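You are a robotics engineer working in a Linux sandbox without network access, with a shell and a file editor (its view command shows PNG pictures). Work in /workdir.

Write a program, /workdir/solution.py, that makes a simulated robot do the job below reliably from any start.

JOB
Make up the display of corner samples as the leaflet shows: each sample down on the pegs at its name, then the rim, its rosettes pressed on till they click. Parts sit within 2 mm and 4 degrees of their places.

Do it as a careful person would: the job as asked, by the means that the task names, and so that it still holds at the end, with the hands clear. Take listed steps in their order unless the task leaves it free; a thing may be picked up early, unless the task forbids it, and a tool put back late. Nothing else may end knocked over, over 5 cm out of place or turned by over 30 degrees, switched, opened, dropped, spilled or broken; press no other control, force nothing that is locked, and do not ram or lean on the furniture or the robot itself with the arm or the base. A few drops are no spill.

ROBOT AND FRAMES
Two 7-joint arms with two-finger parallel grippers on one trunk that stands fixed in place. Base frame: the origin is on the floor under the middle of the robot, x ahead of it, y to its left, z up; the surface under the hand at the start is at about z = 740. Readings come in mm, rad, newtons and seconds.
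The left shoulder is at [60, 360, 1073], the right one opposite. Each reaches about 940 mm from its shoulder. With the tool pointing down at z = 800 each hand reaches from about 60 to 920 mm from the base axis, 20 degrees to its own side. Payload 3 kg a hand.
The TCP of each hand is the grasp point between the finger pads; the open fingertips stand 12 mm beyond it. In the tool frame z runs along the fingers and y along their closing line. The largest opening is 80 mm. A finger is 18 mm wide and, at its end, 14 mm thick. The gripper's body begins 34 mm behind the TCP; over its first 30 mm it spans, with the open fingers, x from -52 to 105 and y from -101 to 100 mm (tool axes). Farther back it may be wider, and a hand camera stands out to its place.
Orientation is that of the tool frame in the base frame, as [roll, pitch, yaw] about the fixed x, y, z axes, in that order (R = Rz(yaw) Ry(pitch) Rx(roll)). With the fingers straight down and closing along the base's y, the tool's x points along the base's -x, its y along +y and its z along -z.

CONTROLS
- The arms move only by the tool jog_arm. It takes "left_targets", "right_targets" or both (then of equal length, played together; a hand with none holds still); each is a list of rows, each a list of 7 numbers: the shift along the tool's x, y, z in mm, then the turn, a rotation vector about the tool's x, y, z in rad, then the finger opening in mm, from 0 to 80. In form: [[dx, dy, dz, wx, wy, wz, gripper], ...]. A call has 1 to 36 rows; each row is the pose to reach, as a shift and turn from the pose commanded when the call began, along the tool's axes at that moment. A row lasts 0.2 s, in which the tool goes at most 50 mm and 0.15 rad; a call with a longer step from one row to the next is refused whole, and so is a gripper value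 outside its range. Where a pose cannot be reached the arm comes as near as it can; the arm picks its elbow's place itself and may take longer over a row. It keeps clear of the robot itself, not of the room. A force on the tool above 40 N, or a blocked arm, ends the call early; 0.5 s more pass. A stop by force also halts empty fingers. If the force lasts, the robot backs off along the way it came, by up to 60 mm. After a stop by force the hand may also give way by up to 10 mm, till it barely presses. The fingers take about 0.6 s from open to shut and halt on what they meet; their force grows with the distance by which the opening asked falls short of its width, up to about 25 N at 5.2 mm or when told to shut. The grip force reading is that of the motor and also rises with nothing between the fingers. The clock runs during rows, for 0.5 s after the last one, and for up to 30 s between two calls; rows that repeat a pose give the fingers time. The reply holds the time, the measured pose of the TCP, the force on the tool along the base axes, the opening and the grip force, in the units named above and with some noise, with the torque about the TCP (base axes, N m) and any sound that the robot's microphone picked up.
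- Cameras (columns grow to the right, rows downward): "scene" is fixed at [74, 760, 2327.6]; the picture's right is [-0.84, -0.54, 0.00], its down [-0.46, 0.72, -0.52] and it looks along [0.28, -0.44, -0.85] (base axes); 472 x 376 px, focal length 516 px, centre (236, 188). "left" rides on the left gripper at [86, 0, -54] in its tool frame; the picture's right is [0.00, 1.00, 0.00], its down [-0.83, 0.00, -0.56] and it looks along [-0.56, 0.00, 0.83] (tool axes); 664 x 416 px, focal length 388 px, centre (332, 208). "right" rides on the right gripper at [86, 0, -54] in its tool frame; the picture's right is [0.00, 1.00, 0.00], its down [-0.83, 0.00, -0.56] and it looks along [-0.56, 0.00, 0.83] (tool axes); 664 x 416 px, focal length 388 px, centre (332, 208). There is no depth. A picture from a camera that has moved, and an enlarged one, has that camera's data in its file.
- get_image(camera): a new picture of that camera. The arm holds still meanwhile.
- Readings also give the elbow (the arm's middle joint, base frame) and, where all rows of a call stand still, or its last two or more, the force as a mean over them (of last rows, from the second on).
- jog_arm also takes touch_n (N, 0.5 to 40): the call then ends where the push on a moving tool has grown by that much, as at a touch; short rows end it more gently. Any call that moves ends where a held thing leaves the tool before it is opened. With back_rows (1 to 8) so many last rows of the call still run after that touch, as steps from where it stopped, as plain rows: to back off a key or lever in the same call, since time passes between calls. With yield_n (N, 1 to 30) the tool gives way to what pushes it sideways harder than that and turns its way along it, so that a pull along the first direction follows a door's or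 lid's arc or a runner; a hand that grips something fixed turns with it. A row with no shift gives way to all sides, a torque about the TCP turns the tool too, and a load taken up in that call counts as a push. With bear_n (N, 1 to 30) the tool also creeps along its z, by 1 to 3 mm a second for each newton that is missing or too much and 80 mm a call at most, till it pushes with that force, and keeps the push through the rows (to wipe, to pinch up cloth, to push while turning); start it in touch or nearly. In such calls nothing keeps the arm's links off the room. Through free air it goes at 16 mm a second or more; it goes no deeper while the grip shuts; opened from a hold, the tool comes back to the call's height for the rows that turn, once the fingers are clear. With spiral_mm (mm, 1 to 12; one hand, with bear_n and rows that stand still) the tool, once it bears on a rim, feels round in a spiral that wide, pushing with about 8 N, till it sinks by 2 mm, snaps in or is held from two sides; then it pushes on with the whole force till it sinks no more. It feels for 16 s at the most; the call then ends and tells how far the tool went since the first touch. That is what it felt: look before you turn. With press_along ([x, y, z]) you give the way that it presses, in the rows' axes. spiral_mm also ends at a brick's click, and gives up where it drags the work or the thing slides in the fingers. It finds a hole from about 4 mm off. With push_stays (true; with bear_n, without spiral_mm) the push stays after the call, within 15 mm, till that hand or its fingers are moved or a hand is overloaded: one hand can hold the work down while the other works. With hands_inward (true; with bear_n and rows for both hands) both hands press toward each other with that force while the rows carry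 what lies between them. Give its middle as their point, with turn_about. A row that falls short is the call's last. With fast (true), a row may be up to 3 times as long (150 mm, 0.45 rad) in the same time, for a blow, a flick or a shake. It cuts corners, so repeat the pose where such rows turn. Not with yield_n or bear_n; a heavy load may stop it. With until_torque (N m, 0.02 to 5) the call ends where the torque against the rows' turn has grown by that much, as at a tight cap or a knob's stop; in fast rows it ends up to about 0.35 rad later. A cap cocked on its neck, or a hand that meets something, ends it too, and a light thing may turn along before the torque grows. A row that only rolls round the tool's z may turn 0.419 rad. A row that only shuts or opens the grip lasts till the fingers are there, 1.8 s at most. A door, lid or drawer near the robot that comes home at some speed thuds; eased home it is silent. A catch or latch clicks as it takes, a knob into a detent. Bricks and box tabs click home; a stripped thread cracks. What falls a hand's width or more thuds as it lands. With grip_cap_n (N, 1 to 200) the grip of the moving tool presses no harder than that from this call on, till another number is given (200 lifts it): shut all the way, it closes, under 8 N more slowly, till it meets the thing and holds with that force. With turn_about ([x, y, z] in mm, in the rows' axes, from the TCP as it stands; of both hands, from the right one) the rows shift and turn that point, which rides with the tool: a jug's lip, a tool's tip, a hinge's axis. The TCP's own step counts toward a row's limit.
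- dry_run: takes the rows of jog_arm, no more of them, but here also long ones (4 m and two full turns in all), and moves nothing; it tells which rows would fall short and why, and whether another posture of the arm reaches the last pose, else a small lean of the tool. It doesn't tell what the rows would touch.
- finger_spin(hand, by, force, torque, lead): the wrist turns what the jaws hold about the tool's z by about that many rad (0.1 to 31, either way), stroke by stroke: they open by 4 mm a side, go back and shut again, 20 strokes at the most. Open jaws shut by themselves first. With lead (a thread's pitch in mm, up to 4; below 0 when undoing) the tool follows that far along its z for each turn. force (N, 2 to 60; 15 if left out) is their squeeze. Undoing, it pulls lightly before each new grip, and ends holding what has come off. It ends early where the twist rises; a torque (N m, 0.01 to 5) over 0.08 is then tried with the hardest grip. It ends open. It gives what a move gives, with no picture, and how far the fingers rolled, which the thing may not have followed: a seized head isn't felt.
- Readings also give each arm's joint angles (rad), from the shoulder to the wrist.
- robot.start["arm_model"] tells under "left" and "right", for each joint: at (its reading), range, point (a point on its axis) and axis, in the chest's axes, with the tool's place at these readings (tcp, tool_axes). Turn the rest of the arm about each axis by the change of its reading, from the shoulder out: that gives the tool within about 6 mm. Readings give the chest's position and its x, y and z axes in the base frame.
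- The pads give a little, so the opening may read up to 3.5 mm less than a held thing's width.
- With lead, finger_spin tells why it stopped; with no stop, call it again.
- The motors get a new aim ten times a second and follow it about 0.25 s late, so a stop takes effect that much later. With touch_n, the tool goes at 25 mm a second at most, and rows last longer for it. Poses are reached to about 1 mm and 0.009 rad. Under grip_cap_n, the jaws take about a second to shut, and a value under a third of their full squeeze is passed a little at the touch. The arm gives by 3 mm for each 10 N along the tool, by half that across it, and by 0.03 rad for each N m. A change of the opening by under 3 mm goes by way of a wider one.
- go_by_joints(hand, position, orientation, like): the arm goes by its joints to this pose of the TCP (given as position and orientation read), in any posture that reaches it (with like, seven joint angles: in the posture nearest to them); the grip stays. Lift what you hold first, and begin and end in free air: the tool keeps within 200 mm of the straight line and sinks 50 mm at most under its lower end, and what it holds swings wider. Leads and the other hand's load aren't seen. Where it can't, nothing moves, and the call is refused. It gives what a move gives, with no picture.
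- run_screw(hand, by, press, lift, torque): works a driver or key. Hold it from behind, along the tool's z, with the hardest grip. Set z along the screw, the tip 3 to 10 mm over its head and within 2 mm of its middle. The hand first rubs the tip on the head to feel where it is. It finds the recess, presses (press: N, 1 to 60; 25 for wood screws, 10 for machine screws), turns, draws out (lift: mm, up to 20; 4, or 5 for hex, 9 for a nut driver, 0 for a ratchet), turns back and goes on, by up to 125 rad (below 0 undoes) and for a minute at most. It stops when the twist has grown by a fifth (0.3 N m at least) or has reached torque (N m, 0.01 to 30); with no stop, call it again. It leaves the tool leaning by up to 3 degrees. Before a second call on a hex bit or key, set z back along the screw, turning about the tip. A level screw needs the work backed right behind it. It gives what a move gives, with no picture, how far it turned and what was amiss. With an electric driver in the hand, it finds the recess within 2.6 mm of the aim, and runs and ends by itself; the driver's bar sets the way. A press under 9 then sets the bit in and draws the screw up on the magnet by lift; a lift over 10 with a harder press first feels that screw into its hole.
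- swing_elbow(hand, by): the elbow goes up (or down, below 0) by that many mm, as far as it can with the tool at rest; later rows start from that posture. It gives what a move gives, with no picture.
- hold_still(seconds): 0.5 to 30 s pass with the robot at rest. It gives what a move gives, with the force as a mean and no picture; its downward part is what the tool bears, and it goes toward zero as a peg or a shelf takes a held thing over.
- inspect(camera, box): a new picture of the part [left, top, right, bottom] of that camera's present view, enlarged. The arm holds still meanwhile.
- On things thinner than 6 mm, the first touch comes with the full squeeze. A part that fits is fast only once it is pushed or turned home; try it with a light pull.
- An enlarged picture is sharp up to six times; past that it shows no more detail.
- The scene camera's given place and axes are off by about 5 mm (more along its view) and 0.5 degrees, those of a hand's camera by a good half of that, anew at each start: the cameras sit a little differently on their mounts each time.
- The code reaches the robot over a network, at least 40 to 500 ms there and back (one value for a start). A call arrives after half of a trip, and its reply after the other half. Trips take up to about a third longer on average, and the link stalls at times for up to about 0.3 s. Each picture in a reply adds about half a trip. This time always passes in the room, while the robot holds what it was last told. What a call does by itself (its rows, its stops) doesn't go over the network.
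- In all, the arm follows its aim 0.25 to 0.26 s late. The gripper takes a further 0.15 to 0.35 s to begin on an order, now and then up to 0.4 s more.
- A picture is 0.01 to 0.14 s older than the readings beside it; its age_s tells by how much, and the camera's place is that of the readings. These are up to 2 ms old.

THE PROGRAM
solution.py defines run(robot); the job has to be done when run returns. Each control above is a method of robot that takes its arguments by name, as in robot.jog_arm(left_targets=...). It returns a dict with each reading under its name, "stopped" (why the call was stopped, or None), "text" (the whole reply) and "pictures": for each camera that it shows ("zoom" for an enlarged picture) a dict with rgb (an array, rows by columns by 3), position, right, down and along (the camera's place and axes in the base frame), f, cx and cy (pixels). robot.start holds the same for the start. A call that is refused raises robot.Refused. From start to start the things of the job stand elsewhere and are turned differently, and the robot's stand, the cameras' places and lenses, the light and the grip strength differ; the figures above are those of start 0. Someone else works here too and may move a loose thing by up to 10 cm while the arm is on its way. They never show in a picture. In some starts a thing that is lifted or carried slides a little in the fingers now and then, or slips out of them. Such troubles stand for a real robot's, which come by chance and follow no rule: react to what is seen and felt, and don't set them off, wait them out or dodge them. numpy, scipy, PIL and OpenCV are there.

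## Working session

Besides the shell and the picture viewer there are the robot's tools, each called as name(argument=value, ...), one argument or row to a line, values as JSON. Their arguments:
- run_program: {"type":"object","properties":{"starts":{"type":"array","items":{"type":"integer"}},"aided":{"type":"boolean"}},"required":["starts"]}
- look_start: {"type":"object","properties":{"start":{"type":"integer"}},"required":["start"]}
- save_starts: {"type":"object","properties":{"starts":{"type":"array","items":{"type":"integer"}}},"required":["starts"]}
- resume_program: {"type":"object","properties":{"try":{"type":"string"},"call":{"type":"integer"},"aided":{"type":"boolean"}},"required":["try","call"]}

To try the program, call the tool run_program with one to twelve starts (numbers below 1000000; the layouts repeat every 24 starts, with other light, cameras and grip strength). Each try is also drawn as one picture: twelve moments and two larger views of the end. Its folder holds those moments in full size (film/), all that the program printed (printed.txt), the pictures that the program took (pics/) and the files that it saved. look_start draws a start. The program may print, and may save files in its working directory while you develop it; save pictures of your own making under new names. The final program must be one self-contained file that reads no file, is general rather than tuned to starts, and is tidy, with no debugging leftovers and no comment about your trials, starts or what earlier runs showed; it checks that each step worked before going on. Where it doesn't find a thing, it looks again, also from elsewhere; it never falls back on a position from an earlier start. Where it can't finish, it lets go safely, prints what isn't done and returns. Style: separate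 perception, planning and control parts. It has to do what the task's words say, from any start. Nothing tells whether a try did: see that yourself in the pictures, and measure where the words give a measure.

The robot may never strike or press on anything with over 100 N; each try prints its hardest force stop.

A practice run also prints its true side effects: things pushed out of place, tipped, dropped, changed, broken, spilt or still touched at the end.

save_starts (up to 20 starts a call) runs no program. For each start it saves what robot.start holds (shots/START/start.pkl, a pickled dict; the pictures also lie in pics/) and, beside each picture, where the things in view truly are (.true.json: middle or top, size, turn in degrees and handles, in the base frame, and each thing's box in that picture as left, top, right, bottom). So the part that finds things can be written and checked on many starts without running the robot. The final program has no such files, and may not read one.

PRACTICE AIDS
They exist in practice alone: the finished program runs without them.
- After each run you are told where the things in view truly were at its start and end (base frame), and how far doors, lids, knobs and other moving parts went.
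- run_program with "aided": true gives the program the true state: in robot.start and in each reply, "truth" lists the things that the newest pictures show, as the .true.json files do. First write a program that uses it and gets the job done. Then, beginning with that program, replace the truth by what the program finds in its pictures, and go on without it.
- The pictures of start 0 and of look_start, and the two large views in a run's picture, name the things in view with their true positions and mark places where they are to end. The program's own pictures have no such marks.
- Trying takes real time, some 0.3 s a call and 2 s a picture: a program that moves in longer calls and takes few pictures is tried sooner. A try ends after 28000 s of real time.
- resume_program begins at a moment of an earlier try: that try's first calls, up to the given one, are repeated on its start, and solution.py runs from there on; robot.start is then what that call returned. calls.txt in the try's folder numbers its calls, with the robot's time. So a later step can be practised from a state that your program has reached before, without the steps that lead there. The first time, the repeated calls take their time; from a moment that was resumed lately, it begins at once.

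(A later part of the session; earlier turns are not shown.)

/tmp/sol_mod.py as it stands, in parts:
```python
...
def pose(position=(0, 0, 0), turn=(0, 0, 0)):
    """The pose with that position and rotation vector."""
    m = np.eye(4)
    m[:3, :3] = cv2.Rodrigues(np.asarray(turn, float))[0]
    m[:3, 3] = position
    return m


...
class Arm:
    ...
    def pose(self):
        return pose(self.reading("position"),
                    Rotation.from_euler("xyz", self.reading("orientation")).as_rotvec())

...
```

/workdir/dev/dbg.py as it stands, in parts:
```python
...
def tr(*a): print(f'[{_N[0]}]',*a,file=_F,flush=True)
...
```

View /workdir/view/m.png

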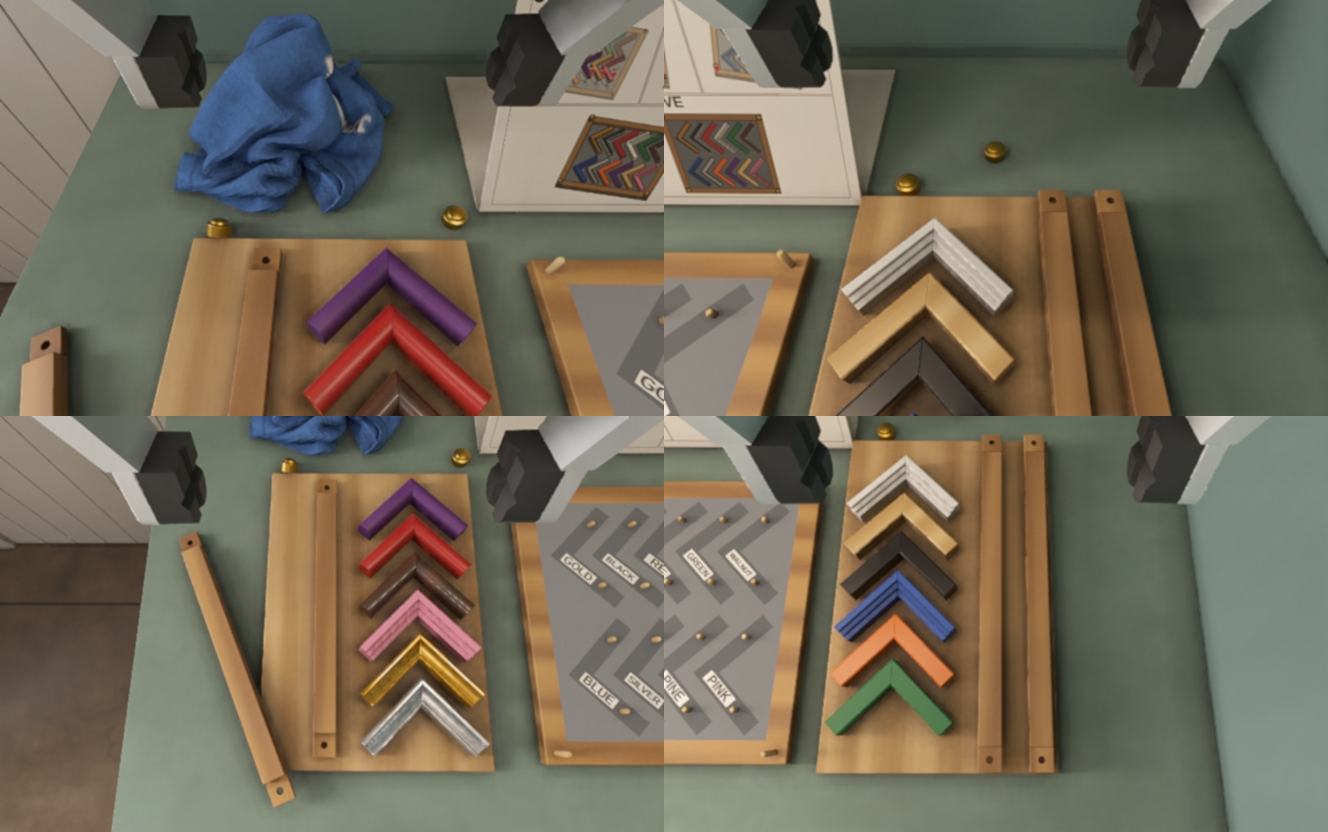

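run_program(
  starts=[9,10,11,12],
)

```text
start 9: the program ran to its end; ended at 1196 s after 629 calls; force stops 1, the hardest at 40 N; side effects: sample rose0 is still touched; picture: runs/022_start9/film.png
truly, at the start (base frame, mm): gold corner sample middle [567.0, 226.0, 761.0], turned 133.0 degrees; black corner sample middle [679.0, -346.0, 760.0], turned 135.0 degrees; red corner sample middle [704.0, 222.0, 761.0], turned 133.0 degrees; white corner sample middle [770.0, -346.0, 761.0], turned 135.0 degrees; green corner sample middle [542.0, -346.0, 760.0], turned 135.0 degrees; brown corner sample middle [658.0, 223.0, 761.0], turned 133.0 degrees; blue corner sample middle [633.0, -346.0, 761.0], turned 135.0 degrees; silver corner sample middle [522.0, 228.0, 761.0], turned 133.0 degrees; orange corner sample middle [588.0, -346.0, 760.0], turned 135.0 degrees; purple corner sample middle [749.0, 220.0, 761.0], turned 133.0 degrees; beige corner sample middle [724.0, -346.0, 760.0], turned 135.0 degrees; pink corner sample middle [613.0, 225.0, 761.0], turned 133.0 degrees; short rim rail middle [662.0, 318.0, 758.0], turned -2.0 degrees; long rim rail middle [680.0, -441.0, 758.0], turned 0.0 degrees; short rim rail middle [664.0, 366.0, 758.0], turned -2.0 degrees; long rim rail middle [669.0, -567.0, 747.0], turned -6.0 degrees
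truly, at the end (base frame, mm): gold corner sample middle [716.0, 24.0, 764.0], turned -135.0 degrees; black corner sample middle [717.0, -21.0, 763.0], turned -135.0 degrees; red corner sample middle [717.0, -66.0, 764.0], turned -135.0 degrees; white corner sample middle [717.0, -112.0, 764.0], turned -135.0 degrees; green corner sample middle [718.0, -157.0, 763.0], turned -135.0 degrees; brown corner sample middle [718.0, -203.0, 764.0], turned -135.0 degrees; blue corner sample middle [586.0, 23.0, 764.0], turned -135.0 degrees; silver corner sample middle [585.0, -22.0, 764.0], turned -134.0 degrees; orange corner sample middle [586.0, -67.0, 763.0], turned -135.0 degrees; purple corner sample middle [587.0, -113.0, 764.0], turned -135.0 degrees; beige corner sample middle [587.0, -158.0, 763.0], turned -134.0 degrees; pink corner sample middle [587.0, -204.0, 764.0], turned -134.0 degrees; short rim rail middle [650.0, 106.0, 761.0], turned -180.0 degrees; long rim rail middle [793.0, -64.0, 761.0], turned 90.0 degrees; short rim rail middle [653.0, -236.0, 761.0], turned -180.0 degrees; long rim rail middle [511.0, -66.0, 761.0], turned 90.0 degrees
Setback: something lies where the silver sample was to be set aside.
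Setback: the walnut sample is not where it was.
Setback: a rosette does not go onto its place.
Setback: a rosette does not sit in its place.
Setback: a rosette does not go onto its place.
Setback: a rosette has turned in the fingers.
Setback: there is no room to put a rosette down.
Setback: there is no room to put a rosette down.
Setback: there is no room to put a rosette down.
Setback: there is no room to put a rosette down.
Setback: there is no room to put a rosette down.
Stopped: a rosette could not be seated.
Setback: there is no room to put a rosette down.
Not done: a rosette, a rosette, a rosette, a rosette.

start 10: the program ran to its end; ended at 1221 s after 584 calls; force stops 0; side effects: none; picture: runs/022_start10/film.png
truly, at the start (base frame, mm): gold corner sample middle [568.0, 171.0, 761.0], turned 131.0 degrees; black corner sample middle [678.0, -406.0, 760.0], turned 134.0 degrees; red corner sample middle [705.0, 162.0, 761.0], turned 131.0 degrees; white corner sample middle [769.0, -408.0, 761.0], turned 134.0 degrees; green corner sample middle [542.0, -404.0, 760.0], turned 134.0 degrees; brown corner sample middle [659.0, 165.0, 761.0], turned 131.0 degrees; blue corner sample middle [633.0, -406.0, 761.0], turned 134.0 degrees; silver corner sample middle [523.0, 174.0, 761.0], turned 131.0 degrees; orange corner sample middle [587.0, -405.0, 760.0], turned 134.0 degrees; purple corner sample middle [750.0, 158.0, 761.0], turned 131.0 degrees; beige corner sample middle [724.0, -407.0, 760.0], turned 134.0 degrees; pink corner sample middle [614.0, 168.0, 761.0], turned 131.0 degrees; short rim rail middle [684.0, 392.0, 747.0], turned 174.0 degrees; long rim rail middle [661.0, -502.0, 758.0], turned -179.0 degrees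; short rim rail middle [670.0, 307.0, 758.0], turned -4.0 degrees; long rim rail middle [591.0, -585.0, 754.0], turned 169.0 degrees
truly, at the end (base frame, mm): gold corner sample middle [719.0, -27.0, 764.0], turned -135.0 degrees; black corner sample middle [720.0, -72.0, 763.0], turned -135.0 degrees; red corner sample middle [720.0, -118.0, 764.0], turned -135.0 degrees; white corner sample middle [720.0, -163.0, 764.0], turned -135.0 degrees; green corner sample middle [720.0, -208.0, 763.0], turned -135.0 degrees; brown corner sample middle [720.0, -254.0, 764.0], turned -135.0 degrees; blue corner sample middle [589.0, -27.0, 764.0], turned -135.0 degrees; silver corner sample middle [588.0, -73.0, 764.0], turned -135.0 degrees; orange corner sample middle [589.0, -118.0, 763.0], turned -135.0 degrees; purple corner sample middle [588.0, -163.0, 764.0], turned -135.0 degrees; beige corner sample middle [589.0, -209.0, 763.0], turned -135.0 degrees; pink corner sample middle [589.0, -254.0, 764.0], turned -135.0 degrees; short rim rail middle [655.0, -287.0, 761.0], turned 0.0 degrees; long rim rail middle [513.0, -115.0, 761.0], turned -90.0 degrees; short rim rail middle [653.0, 56.0, 761.0], turned 0.0 degrees; long rim rail middle [795.0, -115.0, 761.0], turned -90.0 degrees
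The display is made up.

start 11: the program ran to its end; ended at 1370 s after 617 calls; force stops 0; side effects: sample rose0 is still touched; picture: runs/022_start11/film.png
truly, at the start (base frame, mm): gold corner sample middle [569.0, 214.0, 761.0], turned 132.0 degrees; black corner sample middle [679.0, -346.0, 760.0], turned 135.0 degrees; red corner sample middle [706.0, 207.0, 761.0], turned 132.0 degrees; white corner sample middle [770.0, -346.0, 761.0], turned 135.0 degrees; green corner sample middle [542.0, -346.0, 760.0], turned 135.0 degrees; brown corner sample middle [660.0, 210.0, 761.0], turned 132.0 degrees; blue corner sample middle [633.0, -346.0, 761.0], turned 135.0 degrees; silver corner sample middle [524.0, 217.0, 761.0], turned 132.0 degrees; orange corner sample middle [588.0, -346.0, 760.0], turned 135.0 degrees; purple corner sample middle [751.0, 205.0, 761.0], turned 132.0 degrees; beige corner sample middle [724.0, -346.0, 760.0], turned 135.0 degrees; pink corner sample middle [615.0, 212.0, 761.0], turned 132.0 degrees; short rim rail middle [666.0, 304.0, 758.0], turned -3.0 degrees; long rim rail middle [680.0, -441.0, 758.0], turned 0.0 degrees; short rim rail middle [669.0, 352.0, 758.0], turned -3.0 degrees; long rim rail middle [643.0, -565.0, 747.0], turned 164.0 degrees
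truly, at the end (base frame, mm): gold corner sample middle [718.0, 24.0, 764.0], turned -135.0 degrees; black corner sample middle [719.0, -22.0, 763.0], turned -135.0 degrees; red corner sample middle [718.0, -67.0, 764.0], turned -134.0 degrees; white corner sample middle [718.0, -113.0, 764.0], turned -135.0 degrees; green corner sample middle [719.0, -158.0, 763.0], turned -134.0 degrees; brown corner sample middle [719.0, -203.0, 764.0], turned -135.0 degrees; blue corner sample middle [587.0, 23.0, 764.0], turned -135.0 degrees; silver corner sample middle [587.0, -23.0, 764.0], turned -135.0 degrees; orange corner sample middle [588.0, -68.0, 763.0], turned -135.0 degrees; purple corner sample middle [588.0, -113.0, 764.0], turned -135.0 degrees; beige corner sample middle [589.0, -159.0, 763.0], turned -135.0 degrees; pink corner sample middle [588.0, -205.0, 764.0], turned -134.0 degrees; short rim rail middle [654.0, -236.0, 761.0], turned 0.0 degrees; long rim rail middle [794.0, -64.0, 761.0], turned 90.0 degrees; short rim rail middle [652.0, 106.0, 761.0], turned 0.0 degrees; long rim rail middle [512.0, -66.0, 761.0], turned -90.0 degrees
Setback: the pink sample does not go onto its place.
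Setback: a long rail slipped out of the fingers.
Setback: a rosette has turned in the fingers.
Setback: something lies where a rosette was to be set aside.
Setback: there is no room to put a rosette down.
Setback: there is no room to put a rosette down.
Setback: there is no room to put a rosette down.
Setback: there is no room to put a rosette down.
Setback: there is no room to put a rosette down.
Setback: there is no room to put a rosette down.
Setback: there is no room to put a rosette down.
Stopped: a rosette could not be seated.
Setback: there is no room to put a rosette down.
Not done: a rosette, a rosette.

start 12: the program ran to its end; ended at 1131 s after 595 calls; force stops 0; side effects: none; picture: runs/022_start12/film.png
truly, at the start (base frame, mm): gold corner sample middle [565.0, 190.0, 761.0], turned 133.0 degrees; black corner sample middle [679.0, -396.0, 760.0], turned 135.0 degrees; red corner sample middle [702.0, 186.0, 761.0], turned 133.0 degrees; white corner sample middle [770.0, -396.0, 761.0], turned 135.0 degrees; green corner sample middle [542.0, -396.0, 760.0], turned 135.0 degrees; brown corner sample middle [656.0, 188.0, 761.0], turned 133.0 degrees; blue corner sample middle [633.0, -396.0, 761.0], turned 135.0 degrees; silver corner sample middle [520.0, 192.0, 761.0], turned 133.0 degrees; orange corner sample middle [588.0, -396.0, 760.0], turned 135.0 degrees; purple corner sample middle [747.0, 185.0, 761.0], turned 133.0 degrees; beige corner sample middle [724.0, -396.0, 760.0], turned 135.0 degrees; pink corner sample middle [611.0, 189.0, 761.0], turned 133.0 degrees; short rim rail middle [660.0, 283.0, 758.0], turned -2.0 degrees; long rim rail middle [680.0, -491.0, 758.0], turned 0.0 degrees; short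 rim rail middle [670.0, 369.0, 755.0], turned 12.0 degrees; long rim rail middle [680.0, -539.0, 758.0], turned 0.0 degrees
truly, at the end (base frame, mm): gold corner sample middle [721.0, -27.0, 764.0], turned -135.0 degrees; black corner sample middle [721.0, -73.0, 763.0], turned -135.0 degrees; red corner sample middle [721.0, -118.0, 764.0], turned -135.0 degrees; white corner sample middle [720.0, -164.0, 764.0], turned -135.0 degrees; green corner sample middle [720.0, -209.0, 763.0], turned -135.0 degrees; brown corner sample middle [720.0, -254.0, 764.0], turned -135.0 degrees; blue corner sample middle [590.0, -27.0, 764.0], turned -135.0 degrees; silver corner sample middle [590.0, -73.0, 764.0], turned -135.0 degrees; orange corner sample middle [590.0, -118.0, 763.0], turned -135.0 degrees; purple corner sample middle [590.0, -164.0, 764.0], turned -135.0 degrees; beige corner sample middle [590.0, -209.0, 763.0], turned -135.0 degrees; pink corner sample middle [590.0, -254.0, 764.0], turned -135.0 degrees; short rim rail middle [655.0, -287.0, 761.0], turned 180.0 degrees; long rim rail middle [796.0, -116.0, 761.0], turned 90.0 degrees; short rim rail middle [655.0, 55.0, 761.0], turned 0.0 degrees; long rim rail middle [514.0, -116.0, 761.0], turned 90.0 degrees
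Setback: there is no way to take a rosette.
The display is made up.
```

```bash
cd /workdir; tail -qn1 runs/022_*/trace.txt; cat > dev/tr.sh <<'EOF'
#!/bin/bash
# tr.sh run from to : compact trace
awk -v a=$2 -v b=$3 '{n=substr($1,2)+0} n>=a&&n<=b' /workdir/runs/$1/trace.txt | sed -E 's/ +/ /g; s/\[ /[/g; s/; the commanded pose is now the measured one//; s/np.float64//g; s/array//g; s/-0\.( |\])/0\1/g; s/ t0.0//g' | cut -c1-${4:-200}
EOF
chmod +x dev/tr.sh; dev/tr.sh 022_start9 0 999 | grep -v "refit.*True\|took\|inhand True\|sits.*True\|MOVE.*None\|MOVE [^lsr]\|MOVE silv\|MOVE red\|lowered -[01]\.. .*al (\([0-3]\)," | head -70
```

```text
[584] END real 853 in calls 754 cpu 72
[617] END real 931 in calls 810 cpu 83
[595] END real 840 in calls 728 cpu 73
[629] END real 902 in calls 781 cpu 82
[56] board [654.7 -65.7 753.6] y-0.0 leaf [193.5 4.8 -14.5] y-0.7 walls [-601] missing [] [('rosette', ([810.7, 265.2, 756.1]), 0), ('rosette', ([859.7, -304.4, 756.1]), 0), ('rosette', ([876.6, -391.
[67] RECOVER something lies where the silver sample was to be set aside
[86] lowered 0.6 F [3.5 -1.5 1. ] T [0.0, 0.01, -0.03] xy [-0.2 -0.1] al (2, 0.59)
[142] lowered 5.3 F [0. -0.2 1. ] T [0.0, -0.04, -0.01] xy [1.1 -0.6] al (3, 0.42)
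[222] lowered 0.3 F [-0.3 -1.1 0.4] T [0.02, 0.03, 0.02] xy [0.3 -0.5] al (1, 0.41)
[237] lowered 0.7 F [1.3 -0.6 0.6] T [0.05, 0.02, 0.02] xy [0.2 0.1] al (2, 0.39)
[245] refit walnut False q0.02 pics [47]
[245] RECOVER the walnut sample is not where it was
[249] refit walnut False q0.03 pics [49, 48]
[249] find_missing (([393.8, -409.5, 748.1]),) [] -> [] pic 50
[277] lowered 4.6 F [0.4 -0.3 -0.6] T [-0.03, -0.01, 0.03] xy [-0.1 0.2] al (2, 0.62)
[286] lowered 0.8 F [-0.5 0.4 -0.1] T [-0.01, -0.02, 0.02] xy [0.4 -0.6] al (5, 1.16)
[304] !! 596.6 stopped in row 1 (left hand): the force on the tool passed its limit at 40 N (the readings are from after the stop) {}
[321] lowered 0.0 F [0.5 -0.6 0.4] T [0.02, 0.02, 0.04] xy [0. 0.] al (3, 0.29)
[337] lowered 0.3 F [0.9 0.4 1.7] T [0.0, 0.13, 0.02] xy [0. -0.4] al (2, 0.38)
[354] lowered 1.0 F [1.6 0.2 0.3] T [0.03, -0.02, -0.02] xy [-0.6 0. ] al (3, 0.6)
[370] lowered 0.8 F [-0.5 -0.8 -1. ] T [0.0, 0.09, -0.01] xy [0.1 0.6] al (3, 0.4)
[381] MOVE short left [662.5 318.4 750.1] y178.2 spot [0. 0.] lean 0 open 34 c1.5 spare52 -> 0 [654.7 105.3 753.6] y-0.0 t 747.1
[391] lowered 4.9 F [0.4 0.6 -1. ] T [-0.01, 0.01, -0.01] xy [0.4 -0.5] al (3, 0.5)
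[422] MOVE short right [454.9 -20. 739.1] y-90.3 spot [-65.5 0. ] lean 0 open 38 c0.9 spare100 -> 1 [654.6 -236.7 753.6] y-0.0 t 820.4
[434] lowered -0.2 F [3.8 0.2 0.4] T [-0.03, 0.28, 0.13] xy [0.3 -0.8] al (5, 0.89)
[448] MOVE long right [668.7 -566.6 739.1] y174.3 spot [-70.4 0. ] lean 10 open 34 c3.0 spare75 -> 1 [513.7 -65.6 753.6] y90.0 t 866.6
[463] lowered -0.8 F [-0.7 -2.7 2.9] T [-0.03, 0.04, 0.03] xy [0.5 -0.2] al (5, 1.71)
[476] MOVE long right [679.7 -440.7 750.1] y0.0 spot [-24.9 0. ] lean 0 open 38 c0.1 spare100 -> 0 [797.1 -65.7 761.7] y90.0 t8.0 t 918.7
[485] lowered 9.0 F [1. 0.7 0.4] T [0.1, 0.03, 0.06] xy [0.3 -0.9] al (1, 0.52)
[497] MOVE rosette left [810.5 264.9 750.1] y-0.0 spot [0. 0.] lean 10 open 37 c0.4 spare52 -> 0 [795.7 105.3 767.6] y-0.0 t 957.5
[506] !! 974.4 stopped in row 6 (left hand): the force on the tool changed by as much as was asked; the commanded pose now lies on the row's line, as far along as the tool got {'heard': 'snap'}
[507] snap False [0.1 0 -0.6] F [-5.5 1.8 11.7]
[508] !! 978.6 None {'heard': 'pop'}
[514] !! 987.0 stopped in row 6 (left hand): the force on the tool changed by as much as was asked; the commanded pose now lies on the row's line, as far along as the tool got {'heard': 'snap'}
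[515] snap False [0.2 0.3 -0.5] F [-5.2 1. 12.1]
[516] !! 991.3 None {'heard': 'pop'}
[521] !! 998.1 None {'heard': 'snap'}
[522] snap False [0. 0.4 -0.5] F [-5.6 3.4 12.6]
[523] !! 1002.4 None {'heard': 'pop'}
[523] RECOVER a rosette does not go onto its place
[536] MOVE rosette left [455.6 99.5 739.1] y-179.8 spot [0. 0.] lean 0 open 37 c0.0 spare98 -> 2 [513.7 105.4 767.6] y-0.0 t 1026.4
[546] lowered 0.5 F [-0.5 -0.9 0.1] T [0.01, 0.02, -0.04] xy [-0.9 -0.1] al (2, 0.14)
[547] !! 1047.9 None {'heard': 'snap'}
[547] snap True [-1. -0.2 -0.8] F [-7.4 3.7 14.6]
[550] sits rosette False (('[-2.2 0 0 ] r[0. 0. 0.]', 0.76), 0.76, [114])
[552] sits rosette False (('[-1.8 0. 0 ] r[0 0 0]', 0.75), 0.75, [115])
[557] press [513.7 105.4 780.2] 
[559] sits rosette False (('[-1.9 0.1 0 ] r[0 0 0]', 0.72), 0.72, [116])
[563] press [513.7 105.4 780.2] 
[565] sits rosette False (('[-2. -0.1 0 ] r[0 0 0]', 0.69), 0.69, [117])
[565] RECOVER a rosette does not sit in its place
[573] MOVE rosette left [511.5 105.3 767.6] y-0.0 spot [0. 0.] lean 0 open 37 c0.0 spare100 -> 2 [513.7 105.4 767.6] y-0.0 t 1098.5
[577] !! 1106.5 None {'heard': 'pop'}
[584] lowered 6.7 F [0.4 0.4 0.5] T [-0.02, 0.04, -0.04] xy [0.1 0 ] al (3, 0.39)
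[585] snap False [-0.1 0.2 -1.2] F [-5.8 1.6 13.6]
[592] lowered 5.1 F [0.2 -0.7 0.7] T [0.0, -0.02, 0.04] xy [-0.1 0.1] al (2, 0.53)
[593] snap False [1.3 0. -1.2] F [3.3 0.9 11.5]
[600] snap False [-0.4 -0.3 -1.3] F [-3.7 2.7 11.7]
[601] RECOVER a rosette does not go onto its place
[614] MOVE rosette left [458.6 99.3 739.1] y179.7 spot [0. 0.] lean 0 open 37 c0.0 spare100 -> 2 [513.7 105.4 767.6] y-0.0 t 1169.0
[623] lowered 6.3 F [0.5 -0.4 0.3] T [0.03, -0.01, -0.01] xy [-0.8 -0.2] al (1, 0.53)
[624] snap False [3.1 -1.2 2.2] F [1.8 1.5 17.2]
[629] RECOVER a rosette has turned in the fingers
[629] RECOVER there is no room to put a rosette down
[629] RECOVER there is no room to put a rosette down
[629] RECOVER there is no room to put a rosette down
[629] RECOVER there is no room to put a rosette down
[629] RECOVER the end
[629] END real 902 in calls 781 cpu 82
```

```bash
cd /workdir && cat > dev/mv.sh <<'EOF'
#!/bin/bash
# mv.sh run from to : compact moves
awk -v a=$2 -v b=$3 '$1>=a&&$1<=b' /workdir/runs/$1/moves.txt | sed -E 's/; the commanded pose[^(]*\(/ (/; s/stopped in row/row/; s/\((left|right) hand\): the force on the tool//; s/, \[[-0-9., ]{30,}\]//; s/jog_arm/jog/; s/go_by_joints/gj/; s/None //; s/,//g; s/as much as was asked//' | cut -c1-150
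EOF
chmod +x dev/mv.sh; dev/mv.sh 022_start9 60 68; dev/tr.sh 022_start9 291 308; dev/mv.sh 022_start9 298 306; dev/tr.sh 022_start9 243 256; echo; dev/tr.sh 022_start11 0 999 | grep -v "refit.*True\|took\|inhand True\|sits.*True\|MOVE.*None\|MOVE [^lsr]\|MOVE silv\|MOVE red\|lowered -\?[01]\.. " | head -40
```

```text
60 124.9 jog ('left' [523.7 183.7 787.9] [-0.1 -0.5 -0.1] 34.1) 
61 127.3 jog ('left' [524.1 183.8 763.5] [-0.7 0.0 -0.6] 34.1) 
62 128.9 jog ('left' [524.1 183.7 763.5] [0.1 0.4 0.4] 17.7) 
63 131.1 jog ('left' [524.4 183.7 811.7] [0.1 -0.2 -0.8] 17.0) 
64 132.7 gj ('left' [408.3 86.0 810.7] [-0.3 -0.7 -0.8] 17.0) 
66 134.9 jog ('left' [409.4 85.3 778.4] [-1.6 -0.9 3.7] 17.0) 
67 136.7 jog row 5  changed by  ('left' [408.6 85.2 762.0] [0.9 -0.5 0.7] 17.0) 
68 139.1 jog ('left' [408.8 85.4 813.0] [-0.4 0.4 0.1] 17.0) 
[293] refit silver True [-0.5 -0.3 0. ] r[0. 0 0.3] q0.69 pics [57]
[293] MOVE silver left [451.4 22.7 739.1] y-179.5 spot [70. 9.] lean 0 open 34 c0.0 spare98 -> 0 [589.3 37.7 753.6] y-135.0 t 577.1
[297] took gap 17.6 twist 132 q7 132 elbow [179. 234. 1350.]
[299] inhand True d [-0.7 0.3 0.6] r [-0.02, -0.4, 0.13] [0.74, 0.58] pic 58
[303] lowered -0.1 F [1.6 3.1 3. ] T [0.04, -0.04, 0.13] xy [0. -0.6] al (3, 0.31)
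[304] !! 596.6 stopped in row 1 (left hand): the force on the tool passed its limit at 40 N (the readings are from after the stop) {}
[306] sits silver True (('[-0.1 -0.1 0. ] r[0 0 0.5]', 0.68), 0.68, [59])
298 587.7 gj ('left' [545.4 -18.2 808.8] [0.8 0.5 -0.5] 17.6) 
300 590.4 jog ('left' [545.8 -18.2 779.0] [-0.5 -0.2 0.1] 17.6) 
301 591.9 jog ('left' [544.8 -18.1 777.8] [-0.2 0.7 -0.1] 17.6) 
302 593.4 jog ('left' [544.9 -19.0 777.6] [-0.2 -0.5 -0.7] 17.6) 
303 595.4 jog ('left' [545.0 -19.4 766.7] [1.6 3.1 3.0] 17.6) 
304 596.6 jog row 1  passed its limit at 40 N (the readings are from after the stop) ('left' [543.9 -20.7 766.3] [-0.3 -0.6 0.8] 32.8) 
305 598.8 jog ('left' [544.5 -20.1 810.1] [-0.2 -0.7 -0.2] 31.8) 
[245] refit walnut False q0.02 pics [47]
[245] RECOVER the walnut sample is not where it was
[249] refit walnut False q0.03 pics [49, 48]
[249] refit blue True [0 0.2 0. ] r[0 0. -0.1] q0.66 pics [48]
[249] refit pine True [-0.8 0.5 0. ] r[0 0 0.1] q0.65 pics [49, 48]
[249] find_missing (([393.8, -409.5, 748.1]),) [] -> [] pic 50
[251] refit walnut True [0 -0.5 0 ] r[0. 0 0] q0.87 pics [50]
[251] MOVE walnut right [315. -312.2 739.1] y-138.6 spot [9. 70.] lean 10 open 34 c1.9 spare21 -> 0 [720.1 -144.2 753.6] y-135.0 t 500.7
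[255] took gap 17.4 twist -24 q7 -27 elbow [138. -362. 1388.]

[56] board [654.8 -65.9 754.2] y0.0 leaf [202.2 0.2 -14.5] y0.0 walls [-601] missing [] [('rosette', ([928.1, -323.8, 745.7]), 0), ('rosette', ([886.3, -387.1, 745.7]), 0), ('rosette', ([813.8, 248.6,
[314] lowered 4.5 F [1.3 -3.2 -0.6] T [-0.03, -0.02, 0.04] xy [-0.1 0.9] al (2, 0.68)
[350] lowered 6.0 F [-0.8 1.1 -0.3] T [0.0, 0.04, -0.06] xy [0.3 -0.1] al (1, 0.62)
[355] lowered 4.0 F [-0.3 0.3 -0.2] T [0.02, -0.02, 0.0] xy [0.2 0.4] al (1, 0.46)
[360] lowered 6.3 F [0.8 -0.8 -0.5] T [-0.02, -0.06, 0.02] xy [-0.5 -0.2] al (1, 0.28)
[361] RECOVER the pink sample does not go onto its place
[391] MOVE short left [668.4 353.1 750.7] y177.0 spot [0. 0.] lean 0 open 34 c1.5 spare100 -> 0 [654.7 105.1 754.2] y0.0 t 867.9
[403] lowered 4.7 F [0.5 0.3 -0.9] T [0.02, 0.0, -0.04] xy [-0.6 0.3] al (5, 1.1)
[434] MOVE short right [455. -36.3 739.7] y-90.3 spot [-65.5 0. ] lean 0 open 38 c0.9 spare97 -> 1 [654.8 -236.9 754.2] y0.0 t 953.1
[456] MOVE long right [643. -564.8 739.7] y164.4 spot [20.5 0. ] lean 10 open 38 c1.0 spare34 -> 1 [513.8 -65.9 754.2] y90.0 t 998.5
[460] RECOVER a long rail slipped out of the fingers
[466] find_missing (([643.3, -563.9, 803.4]),) ['long'] -> [('long', '[642.3 -564.9 739.7] y164.9'), ('long', '[678.9 -440.7 750.7] y0.0')] pic 92
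[475] MOVE long right [642. -565. 739.7] y164.8 spot [-70.4 0. ] lean 0 open 38 c1.0 spare100 -> 1 [513.8 -65.9 754.2] y90.0 t 1047.4
[488] lowered 5.4 F [-0.6 0.3 0. ] T [-0.09, -0.03, -0.08] xy [0.1 -0.5] al (5, 0.91)
[501] MOVE long right [680. -440.8 750.7] y0.1 spot [-24.9 0. ] lean 10 open 38 c0.6 spare90 -> 0 [796.5 -65.8 762.2] y90.0 t4.0 t 1098.9
[510] lowered 9.2 F [2.6 -0.1 1.3] T [-0.09, -0.04, 0.24] xy [0.6 0.4] al (1, 0.35)
[516] sits long False (('[-1.2 1. 0 ] r[0 0. 0.2]', 0.79), 0.79, [102, 103])
[522] press [795.7 74.2 768.2] 
[528] press [795.8 -205.8 768.2] 
[539] MOVE rosette right [927.8 -323.7 739.7] y0.0 spot [0. 0.] lean 43 open 37 c11.4 spare6 -> 1 [795.8 -236.8 768.2] y110.0 t 1196.7
[545] !! refused go_by_joints it found no way there; nothing moved {'hand': 'right', 'position': [524.8352374796659, -236.45306438280855, 939.7001506457251], 'orientation': [3.1415926279931496, -0.751
[556] !! 1239.4 None {'heard': 'snap'}
[556] snap True [-1. 0.3 -0.5] F [-10. 1.3 14. ]
[567] MOVE rosette right [885.6 -386.7 739.7] y0.0 spot [0. 0.] lean 20 open 37 c2.5 spare29 -> 3 [513.8 -236.9 768.2] y0.0 t 1267.0
[576] lowered 6.7 F [1.5 0.4 -0.9] T [0.0, 0.0, -0.02] xy [-0.2 0.1] al (1, 0.46)
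[577] snap False [0.9 0.1 6.5] F [-0.2 -0.5 2.1]
[585] lowered 6.6 F [-0.6 0.1 -0.2] T [0.02, 0.03, -0.01] xy [-0.2 -0.4] al (3, 0.37)
[586] !! 1307.7 None {'heard': 'snap'}
[586] snap True [-0.6 -0.1 -0.5] F [-7.2 -1.9 18.5]
[595] MOVE rosette left [813.4 249.1 750.7] y-0.0 spot [0. 0.] lean 10 open 37 c0.4 spare69 -> 0 [795.7 105.2 768.2] y0.0 t 1325.2
[605] lowered 6.4 F [-0.4 0.5 0.4] T [0.05, 0.01, 0.01] xy [0.3 -0.2] al (2, 0.43)
[606] snap False [3.3 0.7 2.1] F [-0.2 0.8 11.9]
[610] RECOVER a rosette has turned in the fingers
[616] !! 1366.8 None {'left hand out of reach, approached as far as the arm can': 'row 4 (row 4: joint 6 at its end (1 is at the shoulder); short by 6.0 mm and 0.0 rad)'}
[616] RECOVER something lies where a rosette was to be set aside
[617] RECOVER there is no room to put a rosette down
[617] RECOVER there is no room to put a rosette down
[617] RECOVER there is no room to put a rosette down
[617] RECOVER there is no room to put a rosette down
[617] RECOVER there is no room to put a rosette down
```

```bash
cd /workdir; ls; wc -l src/*.py dev/*; ls runs | tail -20
```

```text
__pycache__
dev
pics
runs
shots
solution.py
src
start0
view
   106 src/00_head.py
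   241 src/10_kit.py
   260 src/20_fit.py
   135 src/25_board.py
   160 src/30_find.py
   317 src/35_scene.py
   149 src/40_reach.py
   345 src/45_plan.py
   103 src/50_arm.py
   422 src/60_job.py
    65 dev/ba.py
    30 dev/ba2.py
    40 dev/base.py
    32 dev/base2.py
     0 dev/cal0.pkl
    22 dev/cals.pkl
    64 dev/dbg.py
     9 dev/e1.py
    22 dev/e2.py
    17 dev/e3.py
    26 dev/e4.py
    17 dev/e5.py
    21 dev/e6.py
     6 dev/ed.py
    12 dev/geo.py
    50 dev/lib.py
     2 dev/mk.sh
    17 dev/mos.py
    12 dev/mosaic.py
     3 dev/mv.sh
     3 dev/only_survey.py
     1 dev/pl.sh
    30 dev/prof.py
     9 dev/t2.py
    17 dev/t_board.py
     7 dev/t_col.py
    18 dev/t_fit.py
    20 dev/t_hint.py
     9 dev/t_leaf.py
     8 dev/t_maps.py
    15 dev/t_peg.py
    18 dev/t_plan.py
    13 dev/t_q.py
    10 dev/t_rail.py
    17 dev/t_ros.py
    17 dev/t_ros2.py
    20 dev/t_scene.py
    11 dev/t_w.py
     3 dev/tr.sh
    19 dev/truth.py
    31 dev/x1.py
    32 dev/x2.py
    30 dev/x3.py
    42 dev/x4.py
    53 dev/x5.py
    50 dev/x6.py
    21 dev/x7.py
    49 dev/x8.py
    48 dev/x9.py
    49 dev/xbase.py
  3375 total
009_start7
010_start0
011_start0
012_start0
013_start0
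014_start0
015_start0
016_start0
017_start0
018_start0
019_start1
019_start3
019_start8
019_start9
020_start3
021_start3
022_start10
022_start11
022_start12
022_start9
```

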